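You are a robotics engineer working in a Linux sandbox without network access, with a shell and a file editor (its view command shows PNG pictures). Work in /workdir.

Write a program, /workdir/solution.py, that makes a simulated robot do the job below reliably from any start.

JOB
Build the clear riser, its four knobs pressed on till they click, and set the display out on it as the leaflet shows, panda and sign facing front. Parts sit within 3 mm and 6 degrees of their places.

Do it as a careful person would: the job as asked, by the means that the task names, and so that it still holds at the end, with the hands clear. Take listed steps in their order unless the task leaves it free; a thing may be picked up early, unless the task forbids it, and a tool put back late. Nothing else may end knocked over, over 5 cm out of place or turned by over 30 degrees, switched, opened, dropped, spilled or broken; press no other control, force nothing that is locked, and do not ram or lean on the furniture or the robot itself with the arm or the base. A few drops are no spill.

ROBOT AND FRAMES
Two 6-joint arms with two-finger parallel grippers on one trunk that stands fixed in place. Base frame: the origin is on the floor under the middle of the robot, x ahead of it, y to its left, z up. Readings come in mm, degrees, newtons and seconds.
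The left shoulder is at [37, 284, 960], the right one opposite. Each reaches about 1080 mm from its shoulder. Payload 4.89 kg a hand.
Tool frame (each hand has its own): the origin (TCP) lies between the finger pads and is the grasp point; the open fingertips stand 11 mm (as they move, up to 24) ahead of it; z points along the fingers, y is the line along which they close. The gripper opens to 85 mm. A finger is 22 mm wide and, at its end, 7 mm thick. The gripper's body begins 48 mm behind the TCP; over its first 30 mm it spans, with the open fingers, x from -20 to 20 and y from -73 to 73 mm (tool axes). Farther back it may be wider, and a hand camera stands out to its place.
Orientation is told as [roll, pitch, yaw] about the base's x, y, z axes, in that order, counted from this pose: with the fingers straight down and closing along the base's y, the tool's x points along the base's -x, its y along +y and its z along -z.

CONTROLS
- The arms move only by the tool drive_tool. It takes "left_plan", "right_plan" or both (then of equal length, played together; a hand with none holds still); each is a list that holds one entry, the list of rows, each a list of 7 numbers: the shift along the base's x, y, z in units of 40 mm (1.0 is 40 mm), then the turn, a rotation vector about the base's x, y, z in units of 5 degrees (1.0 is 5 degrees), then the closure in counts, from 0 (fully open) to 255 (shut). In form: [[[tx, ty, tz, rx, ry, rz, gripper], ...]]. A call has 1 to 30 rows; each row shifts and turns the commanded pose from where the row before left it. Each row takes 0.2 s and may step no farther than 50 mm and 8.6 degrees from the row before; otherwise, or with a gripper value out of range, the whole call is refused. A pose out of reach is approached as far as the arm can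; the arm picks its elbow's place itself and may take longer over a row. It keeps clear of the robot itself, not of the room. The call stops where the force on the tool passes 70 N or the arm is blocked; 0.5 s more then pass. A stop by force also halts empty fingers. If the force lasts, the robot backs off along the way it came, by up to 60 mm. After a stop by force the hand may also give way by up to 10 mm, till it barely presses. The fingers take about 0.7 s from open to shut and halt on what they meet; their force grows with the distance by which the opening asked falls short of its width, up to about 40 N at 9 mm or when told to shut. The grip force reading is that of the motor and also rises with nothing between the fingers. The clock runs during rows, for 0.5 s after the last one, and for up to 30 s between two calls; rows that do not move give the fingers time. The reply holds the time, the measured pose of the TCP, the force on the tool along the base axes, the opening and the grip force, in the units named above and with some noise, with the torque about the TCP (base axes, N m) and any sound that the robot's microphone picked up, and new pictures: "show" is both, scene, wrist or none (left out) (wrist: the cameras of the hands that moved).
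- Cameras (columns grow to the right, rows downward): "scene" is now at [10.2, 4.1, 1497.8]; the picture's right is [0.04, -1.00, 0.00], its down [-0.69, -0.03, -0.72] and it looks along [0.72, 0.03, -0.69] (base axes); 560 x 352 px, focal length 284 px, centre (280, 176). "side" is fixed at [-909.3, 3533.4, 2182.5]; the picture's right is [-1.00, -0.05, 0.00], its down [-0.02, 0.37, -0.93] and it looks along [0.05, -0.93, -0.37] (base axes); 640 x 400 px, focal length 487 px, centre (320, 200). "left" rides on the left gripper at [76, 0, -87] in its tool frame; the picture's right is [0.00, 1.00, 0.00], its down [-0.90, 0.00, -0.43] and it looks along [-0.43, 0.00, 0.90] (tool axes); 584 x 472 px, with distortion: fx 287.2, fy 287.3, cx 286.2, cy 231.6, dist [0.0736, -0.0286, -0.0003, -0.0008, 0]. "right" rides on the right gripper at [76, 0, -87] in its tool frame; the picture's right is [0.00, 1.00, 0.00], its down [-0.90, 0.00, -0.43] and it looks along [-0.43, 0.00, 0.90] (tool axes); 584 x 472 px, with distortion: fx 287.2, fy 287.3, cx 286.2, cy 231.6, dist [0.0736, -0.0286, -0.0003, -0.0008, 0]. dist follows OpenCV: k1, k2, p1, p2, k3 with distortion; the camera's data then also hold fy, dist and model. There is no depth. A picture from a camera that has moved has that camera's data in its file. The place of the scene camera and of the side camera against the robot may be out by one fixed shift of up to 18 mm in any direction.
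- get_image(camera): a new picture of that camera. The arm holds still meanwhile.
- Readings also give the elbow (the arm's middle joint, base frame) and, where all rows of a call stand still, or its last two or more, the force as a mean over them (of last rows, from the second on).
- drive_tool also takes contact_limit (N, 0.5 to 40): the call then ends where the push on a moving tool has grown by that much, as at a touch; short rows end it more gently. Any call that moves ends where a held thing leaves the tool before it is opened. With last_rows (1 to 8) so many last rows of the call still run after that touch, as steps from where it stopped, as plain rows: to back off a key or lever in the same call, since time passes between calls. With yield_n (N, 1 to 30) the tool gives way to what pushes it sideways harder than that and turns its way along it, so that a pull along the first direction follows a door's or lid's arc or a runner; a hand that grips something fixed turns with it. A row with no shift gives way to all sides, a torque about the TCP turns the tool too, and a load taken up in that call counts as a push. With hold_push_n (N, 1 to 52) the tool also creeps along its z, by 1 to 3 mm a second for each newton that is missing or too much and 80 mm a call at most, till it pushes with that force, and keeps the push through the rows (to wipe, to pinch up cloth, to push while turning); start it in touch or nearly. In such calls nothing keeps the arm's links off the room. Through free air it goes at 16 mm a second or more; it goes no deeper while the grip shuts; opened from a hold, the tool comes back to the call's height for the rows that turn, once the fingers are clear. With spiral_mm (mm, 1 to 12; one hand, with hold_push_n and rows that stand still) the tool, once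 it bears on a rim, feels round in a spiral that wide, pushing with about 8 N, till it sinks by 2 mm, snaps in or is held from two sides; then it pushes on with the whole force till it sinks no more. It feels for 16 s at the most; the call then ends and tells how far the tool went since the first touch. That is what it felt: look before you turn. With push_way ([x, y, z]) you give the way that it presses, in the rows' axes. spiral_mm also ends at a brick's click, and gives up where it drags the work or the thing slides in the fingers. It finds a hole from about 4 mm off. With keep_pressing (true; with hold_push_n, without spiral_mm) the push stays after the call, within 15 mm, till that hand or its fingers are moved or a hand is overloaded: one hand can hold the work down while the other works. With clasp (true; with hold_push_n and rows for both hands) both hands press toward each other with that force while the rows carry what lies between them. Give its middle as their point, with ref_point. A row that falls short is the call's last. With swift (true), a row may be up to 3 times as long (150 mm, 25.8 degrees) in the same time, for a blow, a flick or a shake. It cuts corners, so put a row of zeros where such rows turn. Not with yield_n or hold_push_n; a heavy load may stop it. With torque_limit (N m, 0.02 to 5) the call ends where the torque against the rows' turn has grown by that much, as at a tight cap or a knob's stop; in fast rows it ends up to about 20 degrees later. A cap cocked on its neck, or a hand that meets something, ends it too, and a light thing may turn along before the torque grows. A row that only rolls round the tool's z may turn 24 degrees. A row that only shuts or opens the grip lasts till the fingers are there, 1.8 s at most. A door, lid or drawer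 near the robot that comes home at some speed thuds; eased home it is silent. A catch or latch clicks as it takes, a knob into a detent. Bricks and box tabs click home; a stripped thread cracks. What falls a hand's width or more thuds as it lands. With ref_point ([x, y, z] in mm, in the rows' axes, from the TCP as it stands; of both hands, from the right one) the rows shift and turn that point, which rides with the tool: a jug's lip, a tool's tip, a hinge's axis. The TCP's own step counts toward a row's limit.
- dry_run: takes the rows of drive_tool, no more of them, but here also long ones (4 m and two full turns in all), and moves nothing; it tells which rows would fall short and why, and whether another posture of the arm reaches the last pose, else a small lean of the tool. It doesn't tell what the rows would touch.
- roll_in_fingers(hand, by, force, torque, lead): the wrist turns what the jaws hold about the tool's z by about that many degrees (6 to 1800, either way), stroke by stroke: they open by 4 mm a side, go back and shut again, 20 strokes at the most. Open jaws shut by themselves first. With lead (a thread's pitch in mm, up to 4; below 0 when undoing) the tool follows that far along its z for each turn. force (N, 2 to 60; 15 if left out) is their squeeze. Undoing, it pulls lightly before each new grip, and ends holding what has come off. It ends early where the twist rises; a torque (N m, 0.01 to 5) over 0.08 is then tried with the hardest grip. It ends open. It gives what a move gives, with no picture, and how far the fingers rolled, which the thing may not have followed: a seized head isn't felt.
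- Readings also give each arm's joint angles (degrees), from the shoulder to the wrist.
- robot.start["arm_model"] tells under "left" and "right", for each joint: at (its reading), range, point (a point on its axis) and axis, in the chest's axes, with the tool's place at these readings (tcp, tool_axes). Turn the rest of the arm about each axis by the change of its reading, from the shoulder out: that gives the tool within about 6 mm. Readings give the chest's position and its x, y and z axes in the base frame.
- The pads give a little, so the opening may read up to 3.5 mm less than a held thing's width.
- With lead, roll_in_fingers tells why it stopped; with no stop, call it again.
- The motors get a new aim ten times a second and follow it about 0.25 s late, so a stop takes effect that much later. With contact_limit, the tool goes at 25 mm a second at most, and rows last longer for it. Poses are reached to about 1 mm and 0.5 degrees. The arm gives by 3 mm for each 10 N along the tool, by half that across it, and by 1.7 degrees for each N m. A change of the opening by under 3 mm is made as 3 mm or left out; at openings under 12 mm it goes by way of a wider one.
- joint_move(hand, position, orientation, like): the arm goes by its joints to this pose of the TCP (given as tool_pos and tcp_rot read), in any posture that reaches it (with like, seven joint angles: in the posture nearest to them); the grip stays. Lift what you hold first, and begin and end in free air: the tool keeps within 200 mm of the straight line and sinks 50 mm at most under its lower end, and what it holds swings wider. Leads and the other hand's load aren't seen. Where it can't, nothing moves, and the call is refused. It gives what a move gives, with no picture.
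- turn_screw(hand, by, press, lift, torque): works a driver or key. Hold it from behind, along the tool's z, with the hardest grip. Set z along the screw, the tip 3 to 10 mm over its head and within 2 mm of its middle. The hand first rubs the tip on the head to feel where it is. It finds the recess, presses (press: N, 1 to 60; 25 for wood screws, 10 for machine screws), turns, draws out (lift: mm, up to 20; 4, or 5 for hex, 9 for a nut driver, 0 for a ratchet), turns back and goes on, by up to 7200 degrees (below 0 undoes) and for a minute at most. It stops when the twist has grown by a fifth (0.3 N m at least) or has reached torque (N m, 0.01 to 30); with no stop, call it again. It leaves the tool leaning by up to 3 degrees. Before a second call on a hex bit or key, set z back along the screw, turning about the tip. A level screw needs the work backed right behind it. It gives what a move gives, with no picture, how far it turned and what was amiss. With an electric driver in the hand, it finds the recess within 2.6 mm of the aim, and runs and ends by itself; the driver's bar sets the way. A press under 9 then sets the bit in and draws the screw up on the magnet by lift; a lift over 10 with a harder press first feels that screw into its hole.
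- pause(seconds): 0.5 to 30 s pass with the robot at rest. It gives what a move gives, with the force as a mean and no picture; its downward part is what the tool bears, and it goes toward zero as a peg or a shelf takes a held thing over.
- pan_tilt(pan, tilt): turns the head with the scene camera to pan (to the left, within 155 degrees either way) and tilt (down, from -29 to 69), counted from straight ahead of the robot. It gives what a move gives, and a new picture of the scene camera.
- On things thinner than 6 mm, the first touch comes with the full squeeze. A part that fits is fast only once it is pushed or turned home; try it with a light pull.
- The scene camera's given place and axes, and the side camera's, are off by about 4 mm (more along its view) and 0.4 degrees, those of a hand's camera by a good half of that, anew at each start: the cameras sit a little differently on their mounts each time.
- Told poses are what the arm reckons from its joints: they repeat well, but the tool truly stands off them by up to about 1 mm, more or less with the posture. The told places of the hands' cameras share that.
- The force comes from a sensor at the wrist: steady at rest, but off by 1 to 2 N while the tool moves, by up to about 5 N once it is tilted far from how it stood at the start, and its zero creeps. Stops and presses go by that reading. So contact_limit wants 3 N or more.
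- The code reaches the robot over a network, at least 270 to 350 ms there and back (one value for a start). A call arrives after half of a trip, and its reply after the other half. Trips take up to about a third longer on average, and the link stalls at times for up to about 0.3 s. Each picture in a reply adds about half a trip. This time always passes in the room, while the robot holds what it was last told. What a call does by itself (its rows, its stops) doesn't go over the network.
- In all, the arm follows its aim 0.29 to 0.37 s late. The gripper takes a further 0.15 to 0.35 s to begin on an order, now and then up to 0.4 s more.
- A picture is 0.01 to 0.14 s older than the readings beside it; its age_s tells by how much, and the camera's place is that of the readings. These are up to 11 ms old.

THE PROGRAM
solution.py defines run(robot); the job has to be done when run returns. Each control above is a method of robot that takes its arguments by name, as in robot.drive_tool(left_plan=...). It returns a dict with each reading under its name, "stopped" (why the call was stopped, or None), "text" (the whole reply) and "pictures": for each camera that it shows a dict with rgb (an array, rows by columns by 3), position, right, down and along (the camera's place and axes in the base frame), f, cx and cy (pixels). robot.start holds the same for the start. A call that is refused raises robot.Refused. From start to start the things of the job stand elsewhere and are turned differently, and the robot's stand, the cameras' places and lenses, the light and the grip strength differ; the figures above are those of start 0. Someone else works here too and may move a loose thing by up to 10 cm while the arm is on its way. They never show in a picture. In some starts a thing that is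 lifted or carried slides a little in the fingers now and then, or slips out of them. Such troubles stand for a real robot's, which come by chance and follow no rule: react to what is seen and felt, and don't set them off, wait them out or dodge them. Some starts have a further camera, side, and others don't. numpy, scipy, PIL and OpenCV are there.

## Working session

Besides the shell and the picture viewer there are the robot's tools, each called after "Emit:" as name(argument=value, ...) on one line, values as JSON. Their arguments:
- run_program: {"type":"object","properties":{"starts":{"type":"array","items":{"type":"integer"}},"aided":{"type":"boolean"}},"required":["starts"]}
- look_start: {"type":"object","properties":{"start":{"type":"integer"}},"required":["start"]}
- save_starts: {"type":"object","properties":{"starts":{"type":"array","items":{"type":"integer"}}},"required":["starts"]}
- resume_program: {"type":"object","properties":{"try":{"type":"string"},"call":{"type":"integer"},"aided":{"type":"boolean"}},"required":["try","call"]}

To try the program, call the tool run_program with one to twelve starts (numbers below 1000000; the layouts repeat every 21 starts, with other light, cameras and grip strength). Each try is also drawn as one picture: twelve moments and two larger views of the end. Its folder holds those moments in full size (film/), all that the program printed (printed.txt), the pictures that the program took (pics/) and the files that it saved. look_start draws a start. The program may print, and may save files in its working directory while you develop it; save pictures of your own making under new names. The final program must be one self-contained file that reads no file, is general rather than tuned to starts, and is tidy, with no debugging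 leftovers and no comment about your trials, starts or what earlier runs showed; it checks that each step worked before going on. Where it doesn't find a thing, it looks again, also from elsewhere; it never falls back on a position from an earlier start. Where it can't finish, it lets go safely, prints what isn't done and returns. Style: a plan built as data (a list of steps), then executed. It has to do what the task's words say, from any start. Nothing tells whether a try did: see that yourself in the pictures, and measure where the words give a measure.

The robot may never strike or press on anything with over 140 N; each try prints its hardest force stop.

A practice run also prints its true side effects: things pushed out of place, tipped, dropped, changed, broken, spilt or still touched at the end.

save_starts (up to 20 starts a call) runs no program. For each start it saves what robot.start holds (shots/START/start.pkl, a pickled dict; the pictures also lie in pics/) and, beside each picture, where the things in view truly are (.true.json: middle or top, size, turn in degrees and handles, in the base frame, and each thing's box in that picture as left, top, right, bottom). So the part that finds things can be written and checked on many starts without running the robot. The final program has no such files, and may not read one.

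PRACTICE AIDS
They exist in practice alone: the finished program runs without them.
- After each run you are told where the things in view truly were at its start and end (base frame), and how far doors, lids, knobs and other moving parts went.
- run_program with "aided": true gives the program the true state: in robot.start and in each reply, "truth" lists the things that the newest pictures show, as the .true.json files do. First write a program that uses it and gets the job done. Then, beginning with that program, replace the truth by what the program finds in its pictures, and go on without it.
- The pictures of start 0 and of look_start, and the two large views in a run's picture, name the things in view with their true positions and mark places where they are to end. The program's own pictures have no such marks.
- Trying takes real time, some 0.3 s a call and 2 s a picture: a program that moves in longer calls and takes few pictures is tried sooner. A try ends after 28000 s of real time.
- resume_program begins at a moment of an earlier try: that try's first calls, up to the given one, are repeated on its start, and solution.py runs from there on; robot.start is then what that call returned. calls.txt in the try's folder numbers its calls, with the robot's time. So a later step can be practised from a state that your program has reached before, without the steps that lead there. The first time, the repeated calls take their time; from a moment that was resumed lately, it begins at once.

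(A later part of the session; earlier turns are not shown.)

```bash
cd /workdir && cat src/c_vision.py src/d_space.py
```

```text
# -------------------------------------------------------------------------------------- vision

# Ranges of hue, saturation and value, in a picture balanced so that the table is (1, 1, 1).
COLOURS = {
    "table": ((-60, 300), (0, 0.14), (0.4, 1.7)),
    "wood": ((22, 37), (0.33, 0.8), (0.25, 1.9)),
    "yellow": ((38, 58), (0.4, 1), (0.5, 9)),
    "orange": ((9, 27), (0.55, 1), (0.5, 9)),
    "blue": ((205, 238), (0.28, 1), (0.25, 9)),
    "green": ((140, 200), (0.14, 1), (0.08, 0.9)),
    "red": ((-14, 12), (0.4, 1), (0.15, 1.4)),
    "foil": ((105, 153), (0.55, 1), (0.1, 9)),
    "lawn": ((58, 110), (0.3, 1), (0.12, 1.3)),
    "purple": ((-75, 20), (0.13, 0.6), (0.15, 1.1)),
    "brass": ((34, 60), (0.45, 1), (0.15, 9)),
    "rim": ((18, 42), (0.25, 1), (0.5, 9)),
    "paper": ((25, 70), (0.055, 0.32), (0.5, 9)),
    "label": ((25, 60), (0.15, 0.62), (0.4, 9)),
    "glare": ((-60, 300), (0, 0.2), (1.5, 9)),
    "black": ((-60, 300), (0, 1), (0, 0.4)),
    "steel": ((-60, 300), (0, 0.4), (0.3, 0.9)),
    "line": ((-60, 300), (0, 0.5), (0.5, 9)),
}
BITS = {name: 1 << i for i, name in enumerate(COLOURS)}
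HIDDEN = 1 << len(COLOURS)


def bits_of(part):
    return sum(BITS[name] for name in part.colour.split())


@dataclass
class Lens:
    """Corrections to a hand camera: shift (3), turn (3), focal length in percent; table colour."""
    error: np.ndarray = field(default_factory=lambda: np.zeros(7))
    grey: np.ndarray = None


class View:
    """One picture of a hand camera, with the pose of the tool that took it."""

    def __init__(self, picture, lens, tool, opening):
        self.picture, self.lens, self.tool, self.opening = picture, lens, tool, opening
        self.rgb = cv2.GaussianBlur(picture["rgb"].astype(np.float32), (0, 0), 0.7)
        self.size = np.array(self.rgb.shape[1::-1])
        left, _, right = np.linalg.svd([picture[axis] for axis in ("right", "down", "along")])
        self.told = frame(picture["position"], (left @ right).T)
        self.correct()

    def correct(self):
        self.camera = nudged(self.told, self.lens.error[:6])
        self.eye = place_of(self.camera)

    def project(self, points):
        """Pixel positions of points; those behind the camera land far outside the picture."""
        picture, local = self.picture, (points - self.eye) @ self.camera[:3, :3]
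        x, y = (local[..., i] / np.maximum(local[..., 2], 1) for i in (0, 1))
        k1, k2, p1, p2, k3 = picture["dist"]
        r = np.minimum(x * x + y * y, 2)
        gain, zoom = 1 + r * (k1 + r * (k2 + r * k3)), 1 + self.lens.error[6] / 100
        u = (x * gain + 2 * p1 * x * y + p2 * (r + 2 * x * x)) * picture["f"] * zoom
        v = (y * gain + 2 * p2 * x * y + p1 * (r + 2 * y * y)) * picture["fy"] * zoom
        return np.stack([u + picture["cx"] - 0.5, v + picture["cy"] - 0.5], -1)

    def lookup(self, image, pixels):
        """The nearest pixels' values; what lies outside gets the value of the border."""
        index = np.clip(pixels + 0.5, 0, self.size - 1).astype(np.int32)
        return image[index[..., 1], index[..., 0]]

    def cover(self, mask, pose, part):
        points = apply(pose, part.points)
        points = points[(points - self.eye) @ self.camera[:3, 2] > 10]
        if len(points):
            corners = self.project(points).round().astype(np.int32)
            cv2.fillConvexPoly(mask, cv2.convexHull(corners), 1)

    @cached_property
    def own_hand(self):
        mask = np.zeros(self.rgb.shape[:2], np.uint8)
        mask[[0, -1]] = mask[:, [0, -1]] = 1
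        for part in finger_parts(self.opening) + [PALM]:
            self.cover(mask, self.tool, part)
        return mask

    def hidden(self, others=(), roles=("solid", "print")):
        """The pixels that show the hand, or the parts of other things that have these roles."""
        mask = self.own_hand.copy()
        for other in others:
            for part in other.shape.parts:
                if part.role in roles:
                    self.cover(mask, other.pose, part)
        return cv2.dilate(mask, np.ones((5, 5), np.uint8)) > 0

    @cached_property
    def colours(self):
        """For each pixel, the bits of all the colours that it might be."""
        balanced = (self.rgb / self.lens.grey).astype(np.float32)
        hue, saturation, value = cv2.split(cv2.cvtColor(balanced, cv2.COLOR_RGB2HSV))
        grey = balanced.mean(-1)
        opened = cv2.morphologyEx(grey, cv2.MORPH_OPEN, np.ones((7, 7), np.uint8))
        closed = cv2.morphologyEx(grey, cv2.MORPH_CLOSE, np.ones((31, 31), np.uint8))
        dull = cv2.morphologyEx(saturation, cv2.MORPH_OPEN, np.ones((13, 13), np.uint8))
        also = {"line": grey > 1.1 * opened + 0.02, "steel": grey < 0.88 * closed,
                "rim": saturation > dull + 0.17}
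        bits = np.zeros(hue.shape, np.int32)
        for name, (hues, saturations, values) in COLOURS.items():
            match = ((hue - hues[0]) % 360 <= hues[1] - hues[0]) & also.get(name, True)
            match &= (saturation >= saturations[0]) & (saturation <= saturations[1])
            match &= (value >= values[0]) & (value <= values[1])
            if name in ("line", "rim"):
                match = cv2.dilate(match.astype(np.uint8), np.ones((3, 3), np.uint8)) > 0
            bits[match] |= BITS[name]
        return bits


def table_grid(spacing):
    """Points on the part of the table plane that the arms reach."""
    x, y = np.meshgrid(np.arange(520, 1160, spacing), np.arange(-700, 780, spacing), indexing="ij")
    return np.stack([x, y, np.full(x.shape, TABLE)], -1)


def balance(views):
    """The colour of the table, which fills most of these views of one camera."""
    points = table_grid(10)[10:-12, 30:-30].reshape(-1, 3)
    seen = np.vstack([view.lookup(view.rgb, pixels)[~view.lookup(view.hidden(), pixels)]
                      for view in views for pixels in [view.project(points)]])
    grey = np.median(seen[seen.min(1) > 0.7 * seen.max(1)], axis=0)
    for _ in range(3):
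        grey = np.median(seen[(seen / grey).min(1) > 0.88 * (seen / grey).max(1)], axis=0)
    return grey


def table_outline(views):
    """The four corners of the stretch of table top that the views show."""
    points = table_grid(3)
    votes = sum(np.where(view.lookup(view.colours, pixels) & BITS["table"], 1, -1)
                * ~view.lookup(view.hidden(), pixels)
                for view in views for pixels in [view.project(points)])
    bare = cv2.morphologyEx((votes > 0).astype(np.uint8), cv2.MORPH_OPEN, np.ones((7, 7), np.uint8))
    _, labels, stats, _ = cv2.connectedComponentsWithStats(bare)
    top = points[labels == 1 + stats[1:, cv2.CC_STAT_AREA].argmax()]
    return cv2.boxPoints(cv2.minAreaRect(top[:, :2].astype(np.float32)))


def sky():
    """Directions spread evenly over the upper half of a sphere."""
    height, angle = (np.arange(130) + 0.5) / 130, np.arange(130) * np.pi * (3 - 5 ** 0.5)
    return np.c_[np.c_[np.cos(angle), np.sin(angle)] * np.sqrt(1 - height ** 2)[:, None], height]


SKY = sky()
RESTS = {"upright": frame(), "on its side": about(Y, 90), "on its back": about(X, -90),
         "on its face": about(X, 90), "upside down": about(X, 180)}


@cache
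def template(shape, rest):
    """The shape resting on level ground: its pose, sample points on its surface and on rings
    around it, their colours, which are on the surface, and their weights from each direction."""
    turn = RESTS[rest]
    pose = raised(turn, -apply(turn, shape.points)[:, 2].min())
    if rest != "upright":
        pose[:2, 3] -= apply(turn, [shape.middle])[0, :2]
    points, normals, bits = shape.samples
    body = apply(pose, shape.points)
    corners = body[ConvexHull(body[:, :2]).vertices] * (1, 1, 0)
    ring = trace(corners, length(corners - np.roll(corners, 1, 0)).sum() / 40)
    outward = np.cross(np.roll(ring, -1, 0) - np.roll(ring, 1, 0), Z)
    ring += outward / length(outward)[:, None] * (5 + shape.radius / 25)
    ring = np.vstack([ring, ring + min(body[:, 2].max(), 90) * Z]) if shape.solids else ring[:0]
    ways = SKY @ turn[:3, :3]
    weights, ring_weights = (ways @ normals.T).clip(min=0), np.ones((len(ways), len(ring)))
    for part in shape.solids:
        weights *= ~part.crossed(points, ways[:, None], 0, 1e3)
        ring_weights *= ~part.crossed(apply(inverse(pose), ring), ways[:, None], -1e3, 1e3)
    return (pose, np.vstack([apply(pose, points), ring]),
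            np.r_[bits, np.full(len(ring), bits_of(shape.parts[0]))],
            np.arange(len(points) + len(ring)) < len(points), np.c_[weights, ring_weights])


class Matcher:
    """Tells how well the colours in some views agree with a shape at rest on given spots.

    The surface has to show its colours, and the rings around it other ones."""

    def __init__(self, shape, views, others, rest="upright"):
        self.shape, self.views = shape, views
        self.rest, *self.samples, self.weights = template(shape, rest)
        roles = ("solid", "print", "support") if shape.radius > 90 else ("solid", "print")
        self.images = [np.where(view.hidden(others, roles), HIDDEN, view.colours) for view in views]

    def tally(self, poses, stride=1):
        """Summed over the views: how much is in sight and how much of that disagrees,
        each for the surface and for the rings."""
        points, bits, surface = (column[::stride] for column in self.samples)
        world = apply(poses, points).astype(np.float32)
        middle = apply(poses, [points.mean(0)])[..., 0, :]
        groups = np.c_[surface, ~surface] / len(points)
        sight, wrong = np.zeros((2,) + poses.shape[:-2] + (2,))
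        for view, image in zip(self.views, self.images):
            way = np.einsum("...i,...ij->...j", view.eye - middle, poses[..., :3, :3])
            found = view.lookup(image, view.project(world))
            weight = self.weights[:, ::stride][(way @ SKY.T).argmax(-1)] * (found != HIDDEN)
            sight += weight @ groups
            wrong += (weight * ((found & bits > 0) != surface)) @ groups
        return sight, wrong

    def score(self, poses, stride=1):
        sight, wrong = self.tally(poses, stride)
        return 0.6 * sight[..., 0] - wrong[..., 0] - wrong[..., 1]

    def likeness(self, pose, least=0.01):
        """The share of the surface that agrees, less what the rings speak against it;
        0 if too little is in sight."""
        sight, wrong = self.tally(pose)
        return 1 - (wrong[0] + wrong[1]) / sight[0] if sight[0] > least else 0

    def climb(self, pose, step, turn):
        """The best pose nearby on the same level."""
        while step > 0.4:
            dx, dy, yaw = grid([0, -step, step], [0, -step, step], np.unique([0, -turn, turn]))
            poses = np.vstack([pose[None], pose @ level(dx, dy, 0, yaw)])
            best = self.score(poses).round(9).argmax()
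            pose = poses[best]
            if best == 0:
                step, turn = step / 2, turn / 2
        return pose

    def search(self, spots, allowed, step):
        """The best pose, at any yaw, on a grid of spots; None if the colour is nowhere."""
        main = self.shape.parts[0]
        height = apply(self.rest, main.points)[:, 2].mean()
        hits = sum(view.lookup(image, view.project(spots + height * Z)) & bits_of(main) > 0
                   for view, image in zip(self.views, self.images))
        hits = cv2.GaussianBlur(hits * allowed * 1.0, (0, 0), self.shape.radius / step / 2.5)
        spots = spots[allowed & (hits > 0.15 * hits.max())]
        spots = spots[np.argsort(-hits[allowed & (hits > 0.15 * hits.max())])[:1200]]
        if len(spots) == 0:
            return None
        repeat = self.shape.repeat if abs(self.rest[2, 2]) > 0.99 else 360
        turn = min(np.degrees(step / self.shape.radius) * 1.5, 20) if repeat > 15 else 0
        poses = frame(spots)[:, None] @ about(Z, np.arange(0, repeat, turn or repeat))
        poses = poses.reshape(-1, 4, 4)
        for stride, keep in ((13, 4000), (3, 300), (1, 4)):
            scores = np.concatenate([self.score(poses[i:i + 5000], stride)
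                                     for i in range(0, len(poses), 5000)])
            poses = poses[np.argsort(-scores)[:keep]]
        return max((self.climb(pose, step / 2, turn / 2) for pose in poses), key=self.score)


def contour(view, things):
    """Points on the outlines of the things as the view sees them, the outlines' normals in the
    picture, and which of the points are on printed lines."""
    found = []
    for thing in things:
        eye = apply(inverse(thing.pose), [view.eye])[0]
        for part in thing.shape.parts:
            if part.role in ("clear", "floor"):
                continue
            first, second = part.silhouette(eye)
            ray = (first + second) / 2 - eye
            spans = view.picture["f"] * length(np.cross(second - first, ray)) / length(ray) ** 2
            edge, share = spread_over(spans, np.clip(spans.sum() / 150, 2.5, 8))
            way = (second - first)[edge]
            points = first[edge] + share * way
            found.append((apply(thing.pose, points),
                          apply(thing.pose, points + way / length(way)[:, None]),
                          np.full(len(points), part.role == "line")))
    points, onward, is_line = (np.concatenate(column) for column in zip(*found))
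    seen = np.ones(len(points), bool)
    for thing in things:
        local = apply(inverse(thing.pose), np.vstack([view.eye, points]))
        for solid in thing.shape.solids:
            seen &= ~solid.crossed(local[0], local[1:] - local[0], 0, 1)
    way = view.project(onward[seen]) - view.project(points[seen])
    return points[seen], way[:, ::-1] * (1, -1) / (length(way)[:, None] + 1e-9), is_line[seen]


def edges(view, things, hidden, reach):
    """Outline points of the things, the pixels of the edges found near them, and their normals."""
    points, across, is_line = contour(view, things)
    pixels = view.project(points)
    offsets = np.arange(-reach - 4, reach + 4.01, 0.25)
    probes = (pixels[:, None] + offsets[:, None] * across[:, None]).astype(np.float32)
    profile = cv2.remap(view.rgb, probes[..., 0], probes[..., 1], cv2.INTER_CUBIC)

    def at(shift):
        return profile[:, 16 + shift:len(offsets) - 16 + shift]

    ridge = np.minimum(length(at(0) - at(-14)), length(at(0) - at(14)))
    ridge *= at(0)[..., 0] > at(-14)[..., 0] / 2 + at(14)[..., 0] / 2
    strength = np.where(is_line[:, None], ridge, length(at(3) - at(-3)))
    sharp = np.where(is_line[:, None], length(2 * at(0) - at(-9) - at(9)), strength)
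    rows, last = np.arange(len(points)), strength.shape[1] - 3
    peak = (strength * (1 - 0.3 * (offsets[16:-16] / reach) ** 2)).argmax(1).clip(2, last)
    for _ in range(4):
        peak = (peak + np.argmax([sharp[rows, peak + i] for i in (-1, 0, 1)], 0) - 1).clip(2, last)
    low, middle, high = (sharp[rows, peak + i] for i in (-2, 0, 2))
    bend = np.minimum(low - 2 * middle + high, -1e-6)
    shift = offsets[16:-16][peak] + np.clip(0.25 * (low - high) / bend, -0.3, 0.3)
    found = pixels + shift[:, None] * across
    good = (strength[rows, peak] > 6) & (abs(shift) < reach - 0.6)
    good &= ~view.lookup(hidden, pixels) & ~view.lookup(hidden, found)
    return points[good], found[good], across[good]


def misfit(view, points, found, across):
    return ((view.project(points) - found) * across).sum(-1)


def refine(things, views, others, spread, reaches=(5, 3, 2, 2)):
    """Move the first thing, which bears the rest, so that all outlines meet the edges in the views.

    `spread` tells how far it may be off along and about the base's axes; 0 holds that motion
    fixed. Returns how many outline points then lie on an edge, and what share that is of those
    in sight."""
    spread = np.array(spread, float)
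    free = spread > 0
    masks = [view.hidden(others) for view in views]
    start, middle = things[0].pose, things[0].centre

    def motion(values):
        change = np.zeros(6)
        change[free] = values * spread[free]
        return nudged(frame(), change, middle)

    values = np.zeros(free.sum())
    for reach in reaches:
        sightings = [edges(view, things, mask, reach) for view, mask in zip(views, masks)]
        undo = inverse(motion(values))

        def residuals(trial):
            moved = motion(trial) @ undo
            return np.concatenate([misfit(view, apply(moved, points), *rest)
                                   for view, (points, *rest) in zip(views, sightings)])

        values = least_squares(lambda trial: np.r_[residuals(trial), trial * reach / 4], values,
                               loss="cauchy", f_scale=reach / 4, max_nfev=12).x
        things[0].pose = motion(values) @ start
    agreeing = (abs(residuals(values)) < 0.8).sum()
    in_sight = sum((~view.lookup(mask, view.project(contour(view, things)[0]))).sum()
                   for view, mask in zip(views, masks))
    return agreeing, agreeing / max(in_sight, 1)


def lettered(sign, view):
    """Whether the sign shows light lettering on what is taken for its front."""
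    x, z = grid(np.arange(-30, 30), np.arange(32, 50))
    pixels = view.project(apply(sign.pose, np.c_[x, np.full(len(x), -2), z]))
    dark, light = np.percentile(view.lookup(view.rgb, pixels)[:, 1], (25, 92))
    return light > 1.5 * dark


def calibrate(deck, views, others):
    """Fit the errors of the hand cameras, and the deck's pose, to its outlines in the views."""
    lenses = list({id(view.lens): view.lens for view in views}.values())
    start = deck.pose
    spread = np.r_[30, 30, 10, np.tile([2, 2, 2, 0.4, 0.4, 0.4, 0.7], len(lenses))]
    values = np.r_[0, 0, 0, np.ravel([lens.error for lens in lenses])] / spread

    def adopt(trial):
        trial = trial * spread
        deck.pose = start @ level(*trial[:2], 0, trial[2])
        for lens, error in zip(lenses, trial[3:].reshape(-1, 7)):
            lens.error = error
        for view in views:
            view.correct()

    for reach in (9, 6, 4, 2.5, 2):
        sightings = [edges(view, [deck], view.hidden(others), reach) for view in views]
        undo = inverse(deck.pose)

        def residuals(trial):
            adopt(trial)
            return np.concatenate([misfit(view, apply(deck.pose @ undo, points), *rest)
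                                   for view, (points, *rest) in zip(views, sightings)]
                                  + [trial * reach / 8])

        values = least_squares(residuals, values, loss="cauchy", f_scale=reach / 5, max_nfev=15).x
        adopt(values)
    return np.median(abs(residuals(values)))


# ------------------------------------------------------------------------ reach and free space

DOWN = frame(rotation=np.diag([-1.0, 1, -1]))


def tool_pose(position, angles):
    return frame(position, Rotation.from_euler("xyz", angles, degrees=True).as_matrix()) @ DOWN


def posture(side, tools):
    """For poses of the left (1) or right (-1) tool: the reach that the arm has to spare,
    the roll of its last joint, and the level direction in which it points."""
    mirror = np.array([1, side, 1])
    x, z = tools[..., :3, 0] * mirror, tools[..., :3, 2] * mirror
    wrist = place_of(tools) * mirror - 242 * z - (60, 420, 960)
    pan = np.arctan2(wrist[..., 1], wrist[..., 0]) + np.arcsin(134 / length(wrist[..., :2]))
    ahead = np.stack([np.cos(pan), np.sin(pan), 0 * pan], -1)
    link = np.cross(z, np.cross(Z, ahead))
    link /= length(link)[..., None]
    spare = 817 - np.sqrt(length(wrist - 100 * link) ** 2 - 134 ** 2)
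    roll = np.degrees(np.arctan2(-(x * np.cross(link, z)).sum(-1), -(x * link).sum(-1)))
    return spare, roll, ahead * mirror


def within_reach(side, tools):
    """The poses, drawn toward the shoulder where the arm would not get there."""
    for _ in range(2):
        spare, _, ahead = posture(side, tools)
        tools = frame(ahead * np.minimum(spare - 4, 0)[..., None]) @ tools
    return tools


def blend(side, start, goal):
    """Closely spaced tool poses from start to goal that turn the way the wrist can."""
    ends = []
    for pose in (start, goal):
        angles = Rotation.from_matrix((pose @ DOWN)[:3, :3]).as_euler("xyz", degrees=True)
        ahead = posture(side, pose)[2]
        pan = np.degrees(np.arctan2(ahead[1], ahead[0]))
        ends.append(np.r_[place_of(pose), angles[:2], pan + wrap(angles[2] - pan)])
    change = ends[1] - ends[0]
    rows = int(np.ceil(max(length(change[:3]) / 24, length(change[3:]) / 7, 1)))
    values = np.linspace(*ends, 4 * rows + 1)
    return tool_pose(values[:, :3], values[:, 3:])


def skin(parts, spacing, margin=0):
    """Points all over the parts; a fourth column holds the margin to be kept around each."""
    dense = np.vstack([part.points for part in parts] + [part.surface(3000)[0] for part in parts])
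    points = dense[np.unique((dense / spacing).round(), axis=0, return_index=True)[1]]
    return np.c_[points, np.full(len(points), margin)]


@cache
def gripper_skin(opening):
    fingers = finger_parts(opening)
    return np.vstack([skin(fingers[:2], 6), skin(fingers[2:] + [PALM], 13, 2),
                      skin(WRIST[::2], 22, 6), skin(WRIST[1:2], 45, 12)])


@cache
def thing_skin(shape):
    return skin(shape.parts, np.clip(shape.radius / 5, 6, 16))


class Relief:
    """The height of the things over each millimetre of the table, widened by even margins."""
    CORNER, SIZE = np.array([450, -800]), np.array([850, 1700])

    def __init__(self, things):
        heights = np.full(self.SIZE, TABLE, np.float32)
        for part in [part.moved(thing.pose) for thing in things for part in thing.shape.parts
                     if part.role not in ("print", "line")]:
            corners = self.cells(part.points)
            low, high = corners.min(0), corners.max(0) + 1
            inside = np.zeros(high - low, np.uint8)
            cv2.fillConvexPoly(inside, cv2.convexHull(corners - low)[..., ::-1].copy(), 1)
            cells = np.argwhere(inside) + low
            roofs = part.planes[part.planes[:, 2] > 0.1]
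            top = (-((cells + self.CORNER) @ roofs[:, :2].T + roofs[:, 3]) / roofs[:, 2]).min(-1)
            top = top.clip(max=part.points[:, 2].max())
            heights[tuple(cells.T)] = np.maximum(heights[tuple(cells.T)], top)
        widened = [heights]
        for _ in range(14):
            crossed = cv2.dilate(widened[-1], cv2.getStructuringElement(cv2.MORPH_CROSS, (3, 3)))
            widened.append(cv2.dilate(crossed, np.ones((3, 3), np.uint8)))
        self.heights = np.stack(widened)

    def cells(self, points):
        return np.clip(points[..., :2] - self.CORNER + 0.5, 0, self.SIZE - 1).astype(np.int32)

    def overlap(self, poses, body, margin):
        """How far a body in each of these poses would have to rise to clear everything."""
        world = apply(poses.astype(np.float32), body[:, :3].astype(np.float32))
        cells, widths = self.cells(world), (body[:, 3].astype(int) + margin) // 2
        return (self.heights[widths, cells[..., 0], cells[..., 1]] - world[..., 2]).max(-1)

    def crowding(self, poses, body):
        """A cost for the poses that grows as the room around the body shrinks."""
        cost, free = np.full(len(poses), np.inf), np.arange(len(poses))
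        for margin, price in ((0, 9), (2, 2), (4, 0.7), (6, 0.25), (10, 0)):
            free = free[self.overlap(poses[free], body, margin) < -0.4]
            cost[free] = price
        return cost

    def route(self, side, start, goal, body, gap):
        """Poses that lead straight up from start and then, `gap` above all things, over goal."""
        poses = blend(side, start, goal)
        poses[:, 2, 3] = min(start[2, 3], goal[2, 3])
        for _ in range(2):
            rise = self.overlap(poses, body, 14) + gap
            rise[-1] = max(rise[-1], goal[2, 3] - poses[-1, 2, 3])
            rise[0] = max(rise[0], start[2, 3] - poses[0, 2, 3])
            apart = abs(np.subtract.outer(*[np.arange(len(poses))] * 2))
            heights = (poses[:, 2, 3] + rise.clip(min=0) - 8 * (apart - 4).clip(min=0)).max(1)
            poses[:, 2, 3] = heights
            poses = within_reach(side, poses)
        return [poses[0], *poses[::4]]


# -------------------------------------------------------------------------------------- grasps

@dataclass(frozen=True)
class Handle:
    """Two opposite faces of a thing that the fingers can pinch."""
    width: float
    depths: tuple           # heights for the fingers' lowest corner, the best first
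    azimuths: tuple = (0,)  # at 0 the fingers close along the thing's y
    at: tuple = (0, 0)
    shifts: tuple = (0,)    # along the faces
    squeeze: float = 12     # by how much the opening asked falls short of the width
    lean: float = 55        # the most that the tool may lean along the faces
    cost: float = 0


HANDLES = {
    "plinth": [Handle(36.5, (8.5,), (90, 270), (-20, -60), lean=15),
               Handle(36.5, (8.5,), (90, 270), (-90, -60), lean=15, cost=1),
               Handle(15, (21.5,), (0, 180), SLOT, (0, -25, 25), cost=8)],
    "deck": [Handle(4, (5.5,), (0, 180), (0, 55.5), lean=10)],
    "post": [Handle(15, (46, 58, 70))],
    "sign": [Handle(4, (18, 30), (0, 180))],
    "knob": [Handle(19.8, (2, 4), squeeze=3)],
    "dish": [Handle(55.6, (1.5, 5), (90,), shifts=(0, -15, 15), squeeze=4)],
    "panda": [Handle(38, (24, 34), (0, 180), (0, 1.5)), Handle(41, (24, 34), (90, 270), cost=1)],
    "truffle": [Handle(21.4, (4.5, 1.5), squeeze=2.5)],
    **{f"{colour} tin": [Handle(36.4, (17, 26, 36), squeeze=6)] for colour in SOCKETS},
    **{f"{colour} tub": [Handle(46, (40, 48, 60), (0,), shifts=(0, -16, 16), squeeze=6),
                         Handle(57.6, (40, 48, 60), (90,), shifts=(0, -11, 11), squeeze=6)]
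       for colour in ("green", "red")},
}
KNOB_TOP = Handle(0, (18,))


@cache
def grasps(shape, handle, flipped):
    """Tool poses in the thing's frame, one row for each turn after which the thing looks the
    same again, and a cost for each column. Flipped grasps come from the underside."""
    leans = np.arange(-handle.lean, handle.lean + 1, 5)
    azimuth, depth, shift, lean, centred = grid(handle.azimuths, handle.depths, handle.shifts,
                                                leans, (0, 1))
    corner = -11 * np.clip(lean / 35, -1, 1) * (1 - centred)
    height = depth + (11 - abs(corner)) * abs(np.sin(np.radians(lean)))
    poses = (level(*handle.at, height, azimuth) @ level(shift, 0, 0) @ about(Y, lean) @ DOWN
             @ level(-corner, 0, -fingertip(handle.width)))
    if flipped:
        poses = nudged(frame(), [0, 0, 0, 0, 180, 0], shape.middle) @ poses
    rank = (depth[:, None] == handle.depths).argmax(1)
    cost = handle.cost + 1.5 * rank + 2 * (shift != 0) + 3 * centred
    keep = (centred == 0) | (abs(lean) >= 35)
    knuckles = apply(poses, skin(finger_parts(handle.width + 1)[2:] + [PALM], 5)[:, :3])
    for solid in shape.solids:
        keep[keep] = ~solid.contains(knuckles[keep]).any(-1)
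    return about(Z, np.arange(0, 360, shape.repeat))[:, None] @ poses[keep], cost[keep]


def effort(side, tools, relief, opening):
    """A cost for working at each of the tool poses, infinite where the arm cannot."""
    spare, roll, _ = posture(side, raised(tools, 20))
    lean = tilt_of(tools @ DOWN)
    cost = (lean / 22) ** 2 + (roll / 125) ** 4 + ((25 - spare).clip(min=0) / 10) ** 2
    cost += 1.5 * (-tools[..., 2, 0]).clip(min=0)
    possible = (spare > 3) & (abs(roll) < 163) & (lean < 58)
    cost[possible] += relief.crowding(tools[possible], gripper_skin(round(opening)))
    return np.where(possible, cost, np.inf), roll


@dataclass
class Move:
    """A way to take a thing and to bring it to a goal."""
    cost: float
    side: int
    handle: Handle
    opening: float
    grasp: np.ndarray       # the tool's pose in the thing's frame
    spin: np.ndarray        # which of the goal's equal turns the thing ends in


def choose_move(thing, goal, before, after, handles):
    """The cheapest move, given the relief when it is taken and when it is let go; or None."""
    moves = []
    for side, handle in product((1, -1), handles):
        poses, cost = grasps(thing.shape, handle, thing.pose[2, 2] < -0.5)
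        leave, last_roll = effort(side, goal @ poses, after, handle.width + 6)
        if np.isinf(leave).all():
            continue
        useful = np.isfinite(leave).any(0)
        poses, cost, leave, last_roll = (a[..., useful, :, :] if a.ndim > 2 else a[..., useful]
                                         for a in (poses, cost, leave, last_roll))
        for opening, price in ((handle.width + 15, 0), (handle.width + 6, 3)):
            take, first_roll = effort(side, thing.pose @ poses, before, opening)
            total = take[:, None] + leave + abs(first_roll[:, None] - last_roll) / 150 + cost
            first, last, column = np.unravel_index(total.argmin(), total.shape)
            moves.append(Move(total.min() + price, side, handle, opening, poses[first, column],
                              poses[last, column] @ inverse(poses[first, column])))
            if total.min() < 6:
                break
    return min((move for move in moves if np.isfinite(move.cost)), key=lambda move: move.cost,
               default=None)
```

```bash
cd /workdir && cat src/e_hands.py src/f_scene.py
```

```text
# --------------------------------------------------------------------------------------- hands

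class Hand:
    """One arm with its gripper and its camera."""

    def __init__(self, robot, name, side):
        self.robot, self.name, self.side = robot, name, side
        self.lens, self.asked, self.clicked = Lens(), OPEN, False
        self.held, self.grasp = None, None
        self.note(robot.start)

    def note(self, reply):
        self.tool = tool_pose(reply[f"{self.name}_tool_pos"], reply[f"{self.name}_tcp_rot"])
        self.opening = reply[f"{self.name}_grip_width"]
        self.force = np.array(reply[f"{self.name}_contact_force"])
        self.clicked |= "click" in reply["text"]
        if self.held:
            self.held.pose = self.tool @ inverse(self.grasp)

    def play(self, rows, **options):
        """Play rows of six numbers; returns why the robot stopped short, or None."""
        counts = int(np.clip(round((OPEN - self.asked) / 0.335), 0, 255))
        for first in range(0, len(rows), 30):
            plan = [[[*map(float, row), counts] for row in rows[first:first + 30]]]
            reply = self.robot.drive_tool(**{f"{self.name}_plan": plan}, **options)
            self.note(reply)
            empty = self.opening < self.asked + 1.3 or "left the tool" in (reply["stopped"] or "")
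            if self.held and empty:
                thing, self.held = self.held, None
                thing.lost = True
                raise Setback(f"the {thing.kind} slipped out of the fingers")
            if reply["stopped"]:
                return reply["stopped"]
        return None

    def rows(self, poses, strides):
        """The rows that lead through the poses, each leg in strides of at most so many mm."""
        rows, last = [], self.tool
        for pose, stride in zip(poses, np.broadcast_to(strides, len(poses))):
            shift = place_of(pose) - place_of(last)
            turn = Rotation.from_matrix(pose[:3, :3] @ last[:3, :3].T).as_rotvec(degrees=True)
            count = int(np.ceil(max(length(shift) / stride, length(turn) / min(8, stride), 1)))
            rows += [np.r_[shift / 40, turn / 5] / count] * count
            last = pose
        return rows

    def go(self, poses, stride=30):
        """Move through free air."""
        stopped = self.play(self.rows(poses, stride) + [np.zeros(6)])
        if stopped:
            raise Setback(f"the {self.name} arm was stopped: {stopped}")

    def lower(self, goal, gently=0, limit=4):
        """Go down to the goal, the last `gently` mm slowly, or till the tool meets something.
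        Returns how far above the goal it then stands."""
        height = self.tool[2, 3] - goal[2, 3]
        self.go([within_reach(self.side, raised(goal, height))])
        legs = [raised(goal, min(height, gently)), raised(goal, -2 if self.held else 0)]
        self.play(self.rows(legs, (5, 1.5)), contact_limit=limit)
        return self.tool[2, 3] - goal[2, 3]

    def rise(self, height):
        self.go([raised(self.tool, height)])

    def press(self, force, seconds=1.0, **options):
        """Push straight down with this force."""
        self.play([np.zeros(6)] * round(seconds / 0.2), hold_push_n=force, push_way=[0, 0, -1],
                  **options)

    def move_fingers(self, opening):
        self.asked = max(opening, 0)
        self.play([np.zeros(6)] * 4)

    def look(self):
        picture = self.robot.get_image(camera=self.name)["pictures"][self.name]
        return View(picture, self.lens, self.tool, self.opening)


def vantage(point, distance, angles):
    """The tool pose at these angles from which the hand's camera looks at the point."""
    return tool_pose(point, angles) @ frame(np.array([0.43, 0, -0.9]) * distance - (76, 0, -87))

# ----------------------------------------------------------------------------- what stands where

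INVENTORY = ["plinth", "rack", "leaflet", "deck", "red tub", "green tub", "yellow tin",
             "orange tin", "blue tin", "sign in holder", "panda", "dish",
             *["truffle"] * 3, *["knob"] * 4]
TUMBLERS = ["knob", "truffle"]
PORTABLE = set(HANDLES) - {"plinth", "deck"}
FLOORS = {"plinth": PLINTH_TOP, "deck": DECK_TOP, "dish": DISH_FLOOR}


class Scene:
    """What is known of the table and the things on it."""

    def __init__(self, corners):
        self.sides = ConvexHull(corners).equations
        self.things = []

    def all(self, kind):
        return [thing for thing in self.things if thing.kind == kind]

    def one(self, kind):
        return self.all(kind)[0]

    def riders(self, base):
        """The thing itself and, after it, everything that stands on it."""
        return [base] + [thing for thing in self.things
                         if thing is not base and thing.rides_on(base)]

    def without(self, *things):
        return [thing for thing in self.things if thing not in things and not thing.lost]

    def inland(self, points):
        """How far the points lie inside the table's edges."""
        return -(points[..., :2] @ self.sides[:, :2].T + self.sides[:, 2]).max(-1)

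    def sharpen(self, thing, views):
        """Refine the pose of a resting thing by its edges."""
        group = self.riders(thing)
        turn = 6 if thing.shape.repeat > 15 or thing.rest != "upright" else 0
        return refine(group, views, self.without(*group), [4, 4, 0, 0, 0, turn])

    def confirm(self, thing, views):
        """Whether the views show the thing about where it should be; if so, update its pose."""
        matcher = Matcher(thing.shape, views, self.without(thing), thing.rest)
        turn = 0 if thing.shape.repeat == 15 and thing.rest == "upright" else 4
        expected, fits = thing.pose, []
        climbed = matcher.climb(expected @ inverse(matcher.rest), 3, turn) @ matcher.rest
        for thing.pose in (expected, climbed):
            fits.append((*self.sharpen(thing, views), thing.pose))
        count, share, pose = max(fits, key=lambda fit: fit[0])
        likeness = matcher.likeness(pose @ inverse(matcher.rest))
        self.debug = count, share, likeness, [int(f[0]) for f in fits]
        there = count >= 10 and (share > 0.5 or share > 0.3 and (likeness > 0.4 or count > 100))
        thing.pose = pose if there else expected
        return there

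    def ground(self, thing, step):
        """A grid of the spots on which the thing could lie, and what is under each."""
        spots = table_grid(step)
        under = np.full(spots.shape[:2], None)
        for base in self.without(*self.riders(thing)):
            if base.kind in FLOORS and base.shape.radius > thing.shape.radius:
                top = base.pose[2, 3] + FLOORS[base.kind]
                local = apply(inverse(base.pose), spots)
                over = (abs(local[..., :2]) < base.shape.points.max(0)[:2]).all(-1)
                over &= spots[..., 2] < top
                spots[over, 2], under[over] = top, base
        return spots, under

    def discover(self, thing, views, rests=("upright",), within=np.inf):
        """Search the views for the thing, up to a distance from where it was last seen."""
        step = 5 if thing.kind == "deck" else float(np.clip(thing.shape.radius / 5, 4, 16))
        spots, under = self.ground(thing, step)
        allowed = (self.inland(spots) > 0) & (length(spots[..., :2] - thing.pose[:2, 3]) < within)
        found = []
        for rest in rests:
            matcher = Matcher(thing.shape, views, self.without(*self.riders(thing)), rest)
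            spot = matcher.search(spots, allowed, step)
            if spot is not None and self.inland(place_of(spot)) > 0 \
                    and matcher.likeness(spot, 0.1) > 0.42:
                found.append((matcher.likeness(spot), rest, spot, matcher.rest))
        if not found:
            return False
        _, thing.rest, spot, resting = max(found, key=lambda entry: entry[0])
        thing.on, thing.lost = under.flat[length(spots - place_of(spot)).argmin()], False
        thing.pose = spot @ resting
        self.sharpen(thing, views)
        return True

    def free_spots(self, thing, near, reserved=()):
        """Well spread spots on the table with room for the thing, the nearest first."""
        relief = Relief(self.without(thing) + list(reserved))
        room = cv2.distanceTransform((relief.heights[0] <= TABLE).astype(np.uint8), cv2.DIST_L2, 3)
        spots = table_grid(10).reshape(-1, 3)
        room = room[tuple(relief.cells(spots).T)] - length(thing.shape.points[:, :2]).max()
        tools = frame(spots + 70 * Z) @ DOWN
        reached = np.maximum(posture(1, tools)[0], posture(-1, tools)[0]) > 15
        cost = length(spots[:, :2] - near[:2]) - 4 * room.clip(max=60)
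        cost[(room < 22) | (self.inland(spots) < 55) | ~reached] = np.inf
        while np.isfinite(cost).any():
            spot = spots[cost.argmin()]
            yield spot
            cost[length(spots - spot) < 70] = np.inf

    def in_the_way(self, thing, paths, margin):
        """For each path of a sliding thing, which of the other things it comes too near."""
        others = self.without(*self.riders(thing))
        limit = thing.shape.points.max(0)[:2] + margin
        hits = []
        for other in others:
            points = apply(other.pose, thing_skin(other.shape)[:, :3])
            points = points[points[:, 2] < TABLE + 70] * (1, 1, 0)
            edge = trace(points[ConvexHull(points[:, :2]).vertices], 12)
            hits.append((abs(apply(inverse(paths), edge)[..., :2]) < limit).all(-1).any((-1, -2)))
        return others, np.transpose(hits)
```

```bash
cd /workdir && cat src/g_job.py
```

```text
# ------------------------------------------------------------------------------------- the job

OVERVIEW = {1: [(620, 480, 0), (830, 420, -8), (700, 150, -3)],
            -1: [(720, -450, -3), (830, -200, -8), (620, -80, 0)]}
CALIBRATION = [(260, -70, 0), (185, -70, 8), (185, 20, -8), (260, 70, 0), (185, 110, 0),
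               (200, 140, -12)]
LOOSE_KNOB = 7 + SHOULDER + DECK_TOP + 2.4
SHALLOW = ["knob", "truffle", "dish", "deck"]
# How far above its seat a thing stands when it misses its hole or its peg.
RIMS = {"post": 13, "sign": 12, "deck": 15, "knob": 8.5,
        **{f"{colour} tin": 14 for colour in SOCKETS}}


class Failure(Exception):
    """The job cannot go on."""


class Job:
    """The robot's skills, and what it knows."""

    def __init__(self, robot):
        self.hands = {1: Hand(robot, "left", 1), -1: Hand(robot, "right", -1)}
        self.scene, self.first_views, self.goal = None, [], None
        self.placed = {}

    # ---- moving about

    def travel(self, hand, goal, gap=25):
        """Bring the hand, with what it holds, over the goal and clear of everything."""
        body = np.vstack([gripper_skin(round(opening)) for opening in (hand.opening, hand.asked)])
        if hand.held:
            load = thing_skin(hand.held.shape)
            body = np.vstack([body, np.c_[apply(inverse(hand.grasp), load[:, :3]), load[:, 3]]])
        carried = self.scene.riders(hand.held) if hand.held else []
        relief = Relief(self.scene.without(*carried) if self.scene else [])
        path = relief.route(hand.side, hand.tool, goal, body, gap)
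        hand.go(path[:2] + path[3::2] + path[-1:], 20 if hand.held else 49)

    def park(self, hand):
        rest = tool_pose((540, 520 * hand.side, 1060), (0, 0, 0))
        if length(place_of(hand.tool) - place_of(rest)) > 10:
            self.travel(hand, rest)

    def use(self, side):
        """The hand of this side, once the other one is out of its way."""
        self.park(self.hands[-side])
        return self.hands[side]

    def view_from(self, hand, pose):
        self.travel(hand, pose)
        return hand.look()

    def overview(self, side):
        hand = self.use(side)
        return [self.view_from(hand, tool_pose((x, y, 1080), (0, pitch, 0)))
                for x, y, pitch in OVERVIEW[side]]

    # ---- finding things

    def survey(self):
        views = self.first_views = []
        for side, hand in self.hands.items():
            views += self.overview(side)
            hand.lens.grey = balance(views[-3:])
        scene = self.scene = Scene(table_outline(views))
        for kind in INVENTORY:
            thing = Thing(kind, frame(), lost=True)
            scene.things.append(thing)
            scene.discover(thing, views)
        for thing in scene.things:
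            if thing.lost:
                self.search(thing)
        rack, holder = scene.one("rack"), scene.one("sign in holder")
        scene.things += [Thing("post", rack.pose @ level(x, y, 5), rack) for x, y in RACK_HOLES]
        front = 0 if holder.pose[0, 1] > 0 else 180
        scene.things.append(Thing("sign", holder.pose @ level(0, 0, 6, front), holder))

    def search(self, thing):
        """Look for a lost thing: first around where it was, then all over the table."""
        rests = RESTS if thing.kind in TUMBLERS else ["upright"]
        last = thing.centre * (1, 1, 0) + TABLE * Z
        if self.scene.inland(last) > -50:
            hand = self.use(1 if last[1] > 0 else -1)
            views = [self.view_from(hand, vantage(last, 330, (0, -5, yaw))) for yaw in (-50, 50)]
            if self.scene.discover(thing, views, rests, within=200):
                return
        if not self.scene.discover(thing, self.overview(1) + self.overview(-1), rests):
            raise Setback(f"the {thing.kind} is not to be seen")

    def see(self, thing, *views):
        """Update the pose of a thing that should be in the views."""
        if thing.on and thing.on.kind in ("rack", "sign in holder"):
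            thing = thing.on
        if not self.scene.confirm(thing, views):
            thing.lost = True
            raise Setback(f"the {thing.kind} is not where it was")

    def calibrate(self):
        deck, views = self.scene.one("deck"), []
        for side in (-1, 1):
            hand = self.use(side)
            target = deck.centre * (1, 1, 0) + TABLE * Z + 30 * side * Y
            for distance, yaw, pitch in CALIBRATION:
                pose = vantage(target, distance, (0, pitch, -side * yaw))
                views.append(self.view_from(hand, pose))
                self.see(deck, views[-1])
        if calibrate(deck, views, self.scene.without(deck)) > 0.5:
            raise Setback("the pictures of the deck disagree")
        for view in self.first_views:
            view.correct()
        for thing in self.scene.without(deck):
            if thing.on is None:
                self.scene.confirm(thing, self.first_views)

    # ---- taking, carrying and setting down

    def plan(self, thing, goal):
        others = self.scene.without(thing)
        before = Relief(others if thing.kind == "plinth" else others + [thing])
        return choose_move(thing, goal, before, Relief(others), HANDLES[thing.kind])

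    def take(self, thing, move):
        hand = self.use(move.side)
        hand.asked, planned = move.opening, thing.pose
        self.see(thing, self.view_from(hand, planned @ move.grasp))
        if length(place_of(thing.pose) - place_of(planned)) > 12 \
                or angle_between(thing.pose, planned) > 12:
            raise Setback(f"the {thing.kind} has moved")
        grip = thing.pose @ move.grasp
        if hand.lower(grip, limit=6) > 2.5:
            raise Setback(f"the fingers met something above the {thing.kind}")
        hand.move_fingers(move.handle.width - move.handle.squeeze)
        if abs(hand.opening - move.handle.width) > min(move.handle.squeeze - 1.3, 3.5):
            hand.move_fingers(move.opening)
            raise Setback(f"the fingers did not close on the {thing.kind} as they should")
        miss = inverse(grip) @ hand.tool
        hand.held, hand.grasp = thing, move.grasp @ frame(place_of(miss) * (1, 0, 1))
        if thing.kind == "sign" and thing.on:
            thing.on.kind = thing.on.kind.replace("sign in ", "")
        thing.attach(None)
        return hand

    def release(self, hand, base):
        hand.held.attach(base)
        hand.held = None
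        hand.move_fingers(hand.opening + 7.5)
        self.travel(hand, hand.tool)

    def insert(self, hand, goal):
        """Lower the held thing into its hole or onto its peg."""
        rim = RIMS[hand.held.kind]

        def home():
            return hand.tool[2, 3] - (goal @ hand.grasp)[2, 3] < 3

        def sink():
            hand.lower(goal @ hand.grasp, rim + 8)
            if not home():
                hand.press(8)
            return home()

        if sink():
            return
        # It has missed, or it has slid down in the fingers: a touch beside the seat tells which.
        hand.rise(rim + 6)
        beside = frame(6 * hand.tool[:3, 1] + rim * Z) @ goal
        hand.grasp = raised(hand.grasp, max(hand.lower(beside @ hand.grasp, 45), 0))
        hand.rise(6)
        if not sink():
            hand.press(10, spiral_mm=5)
        if not home():
            raise Setback(f"the {hand.held.kind} does not go down into its place")

    def set_down(self, hand, base, place):
        """Bring the held thing to a place, given in the base's frame or without one."""
        thing = hand.held

        def goal():
            return base.pose @ place if base else place

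        self.travel(hand, goal() @ hand.grasp, 16 if thing.kind in SHALLOW else 38)
        view = hand.look()
        if thing.kind == "deck":
            refine([thing], [view], [], [2, 2, 8, 3, 3, 2], (14, 8, 4, 2))
            hand.grasp = inverse(thing.pose) @ hand.tool
        elif base:
            self.see(base, view)
        if base and thing.kind in RIMS:
            self.insert(hand, goal())
        else:
            hand.lower(goal() @ hand.grasp, 10)
        self.release(hand, base)
        thing.pose, thing.rest = goal(), "upright"
        self.check(hand, thing)

    def check(self, hand, thing):
        """Look at a thing that the hand has just let go of."""
        if thing.kind == "sign":
            view = self.view_from(hand, vantage(thing.centre, 190, (0, -20, yaw_of(thing.pose) + 90)))
        else:
            view = hand.look()
        if thing.on:
            self.see(thing.on, view)
        seat = thing.pose
        self.see(thing, view)
        if thing.on and thing.kind in RIMS and thing.kind != "deck":
            thing.pose = seat
        if thing.kind == "sign" and not lettered(thing, view):
            thing.pose = thing.pose @ about(Z, 180)

    def transfer(self, thing, base, place):
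        """Move the thing to its place if that can be done at once, else to a spot on the way."""
        hand = next((hand for hand in self.hands.values() if hand.held is thing), None)
        if hand is None:
            move = self.plan(thing, base.pose @ place)
            if move is None:
                base, (move, place) = None, self.relay(thing, base.pose @ place)
            if thing.kind == "deck":
                self.measure(base, self.use(move.side))
            self.goal = base, place @ move.spin
            hand = self.take(thing, move)
        self.set_down(hand, *self.goal)

    def measure(self, thing, hand):
        """Look at both ends of the plinth or of the deck."""
        ends = apply(thing.pose, [(-110, 20, 20), (110, 20, 20)])
        self.see(thing, *[self.view_from(hand, vantage(end, 270, (0, -5, 0))) for end in ends])

    def relay(self, thing, goal, reserved=()):
        """A move to a free spot, from which the thing can be brought to the goal if one is set."""
        near = thing.centre if goal is None else place_of(goal)
        for spot in islice(self.scene.free_spots(thing, near, reserved), 12):
            pose = level(*spot, -90)
            move = self.plan(thing, pose)
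            if move and (goal is None or self.plan(Thing(thing.kind, pose), goal)):
                return move, pose
        raise Failure(f"no way to take the {thing.kind}")

    # ---- making room

    def slide(self, thing, goals, costs):
        """Drag the thing over the table to the cheapest goal, or clear one thing from its way."""
        share = np.linspace(0, 1, 25)
        index, bulge_x, bulge_y = grid(range(len(goals)), (0, -40, 40), (0, -50, 50, -100, 100))
        places = np.linspace(place_of(thing.pose), place_of(goals[index]), 25, axis=1)
        places += np.c_[bulge_x, bulge_y, 0 * index][:, None] * np.sin(np.pi * share)[:, None]
        yaws = yaw_of(thing.pose) + np.outer(wrap(yaw_of(goals[index]) - yaw_of(thing.pose)), share)
        paths = frame(places) @ about(Z, yaws)
        others, blocked = self.scene.in_the_way(thing, paths[:, 2:], 7)
        movable = np.array([other.kind in PORTABLE and other.on is None for other in others])
        cost = costs[index] + np.hypot(bulge_x, bulge_y) / 60 + blocked @ np.where(movable, 3, 100)
        cost += 0.7 * self.scene.in_the_way(thing, paths[:, -1:], 25)[1].sum(1)
        best = cost.argmin()
        path, blockers = paths[best], list(compress(others, blocked[best] & movable))
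        if (blocked[best] & ~movable).any():
            raise Failure(f"there is no room to slide the {thing.kind}")
        if blockers:
            move, place = self.relay(blockers[0], None, [Thing(thing.kind, p) for p in path[::3]])
            self.set_down(self.take(blockers[0], move), None, place @ move.spin)
            return
        move = self.plan(thing, path[-1])
        if move is None:
            raise Failure(f"no way to take the {thing.kind}")
        hand = self.take(thing, move)
        drift = place_of(thing.pose) - place_of(path[0])
        hand.go(frame(np.outer(1 - share, drift))[1:] @ path[1:] @ hand.grasp, 12)
        self.release(hand, None)
        thing.pose = level(*thing.pose[:2, 3], TABLE, yaw_of(thing.pose))
        self.see(thing, self.view_from(hand, raised(hand.tool, 70)))

    # ---- the steps: each does one thing more and tells whether it is then complete

    def park_deck(self):
        deck = self.scene.one("deck")
        yaw = -90 if deck.pose[0, 1] > 0 else 90
        spare = self.scene.inland(place_of(deck.pose) * X) - (30 if yaw < 0 else 42)
        if abs(spare) < 6 and abs(yaw_of(deck.pose) - yaw) < 2.5:
            return True
        sideways = np.arange(-60, 61, 20)
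        self.slide(deck, level(deck.pose[0, 3] - spare, deck.pose[1, 3] + sideways, TABLE, yaw),
                   abs(sideways) / 40)
        return False

    def draw_plinth(self):
        plinth, deck = self.scene.one("plinth"), self.scene.one("deck")
        x = deck.pose[0, 3] + (182 if deck.pose[0, 1] > 0 else 165)
        ys = np.arange(-60, 141, 10)
        self.slide(plinth, level(x, ys, TABLE, -90), ((ys - 55) / 55) ** 2)
        return abs(plinth.pose[0, 3] - x) < 10 and abs(yaw_of(plinth.pose) + 90) < 5

    def seated(self, thing, base, place):
        miss = inverse(base.pose @ place) @ thing.pose
        repeat = thing.shape.repeat
        turn = abs((yaw_of(miss) + repeat / 2) % repeat - repeat / 2) if repeat > 15 else 0
        near = 3 if thing.kind == "deck" else 2
        return thing.on is base and length(place_of(miss)) < near and max(turn, tilt_of(miss)) < 4

    def put(self, kind, base, place):
        key, base, place = (kind, place), self.scene.one(base), level(*place)
        taken = [thing for other, thing in self.placed.items() if other != key]
        thing = min((thing for thing in self.scene.all(kind) if thing not in taken),
                    key=lambda thing: length(thing.centre - place_of(base.pose @ place)))
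        thing = next((hand.held for hand in self.hands.values() if hand.held), thing)
        if not self.seated(thing, base, place):
            self.transfer(thing, base, place)
            return False
        self.placed[key] = thing
        return True

    def press_knob(self, at):
        plinth = self.scene.one("plinth")
        knob = min(self.scene.all("knob"), key=lambda knob: length(place_of(knob.local) - at))
        relief = Relief(self.scene.without(knob))
        move = choose_move(knob, knob.pose, relief, relief, [KNOB_TOP])
        hand = self.use(move.side)
        hand.asked, hand.clicked = 0, False
        self.see(plinth, self.view_from(hand, knob.pose @ move.grasp))
        if abs(hand.lower(raised(knob.pose @ move.grasp, -6), 14) - 6) > 4:
            raise Setback("the fingertips do not bear on the knob")
        for force in (20, 35, 50):
            if not hand.clicked:
                hand.press(force, 2)
        hand.press(2, 2)
        self.travel(hand, hand.tool)

    def finish(self):
        for hand in self.hands.values():
            self.park(hand)

    def attempt(self, step):
        for _ in range(20):
            try:
                for thing in self.scene.things if self.scene else []:
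                    if thing.lost:
                        self.search(thing)
                if step.action(self, *step.details) in (None, True):
                    return
            except Setback as setback:
                print(f"{step.title}: {setback}; trying again")
        raise Failure("too many attempts")


@dataclass(frozen=True)
class Step:
    title: str
    action: object
    details: tuple = ()


def put(title, kind, base, at, height):
    return Step(title, Job.put, (kind, base, (*at, height)))


PLAN = [
    Step("find the parts", Job.survey),
    Step("calibrate the hand cameras", Job.calibrate),
    Step("slide the deck to the table's edge", Job.park_deck),
    Step("draw the plinth within reach", Job.draw_plinth),
    *[put(f"stand post {n} in the plinth", "post", "plinth", at, 7)
      for n, at in enumerate(POST_HOLES, 1)],
    put("stand the sign in its slot", "sign", "plinth", SLOT, PLINTH_TOP),
    *[put(f"set the {colour} tin in its socket", f"{colour} tin", "plinth", at, 6)
      for colour, at in SOCKETS.items()],
    put("lay the deck on the posts", "deck", "plinth", (0, 35.5), 7 + SHOULDER),
    *[put(f"set knob {n} on its post", "knob", "plinth", at, LOOSE_KNOB)
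      for n, at in enumerate(POST_HOLES, 1)],
    *[Step(f"press knob {n} till it clicks", Job.press_knob, ((*at, LOOSE_KNOB),))
      for n, at in enumerate(POST_HOLES, 1)],
    *[put(f"set the {kind} on its mark", kind, "deck", MARKS[kind], DECK_TOP)
      for kind in ("green tub", "red tub", "dish", "panda")],
    *[put(f"lay truffle {n} in the dish", "truffle", "dish", (0, y), DISH_FLOOR)
      for n, y in enumerate((29, 0, -29), 1)],
    Step("move the hands clear", Job.finish),
]


def run(robot):
    job = Job(robot)
    for index, step in enumerate(PLAN):
        try:
            job.attempt(step)
        except Failure as failure:
            print(f"Stopped: {failure}. Not done:", "; ".join(step.title for step in PLAN[index:]))
            return
    print("The riser is built and the display is set out.")
```

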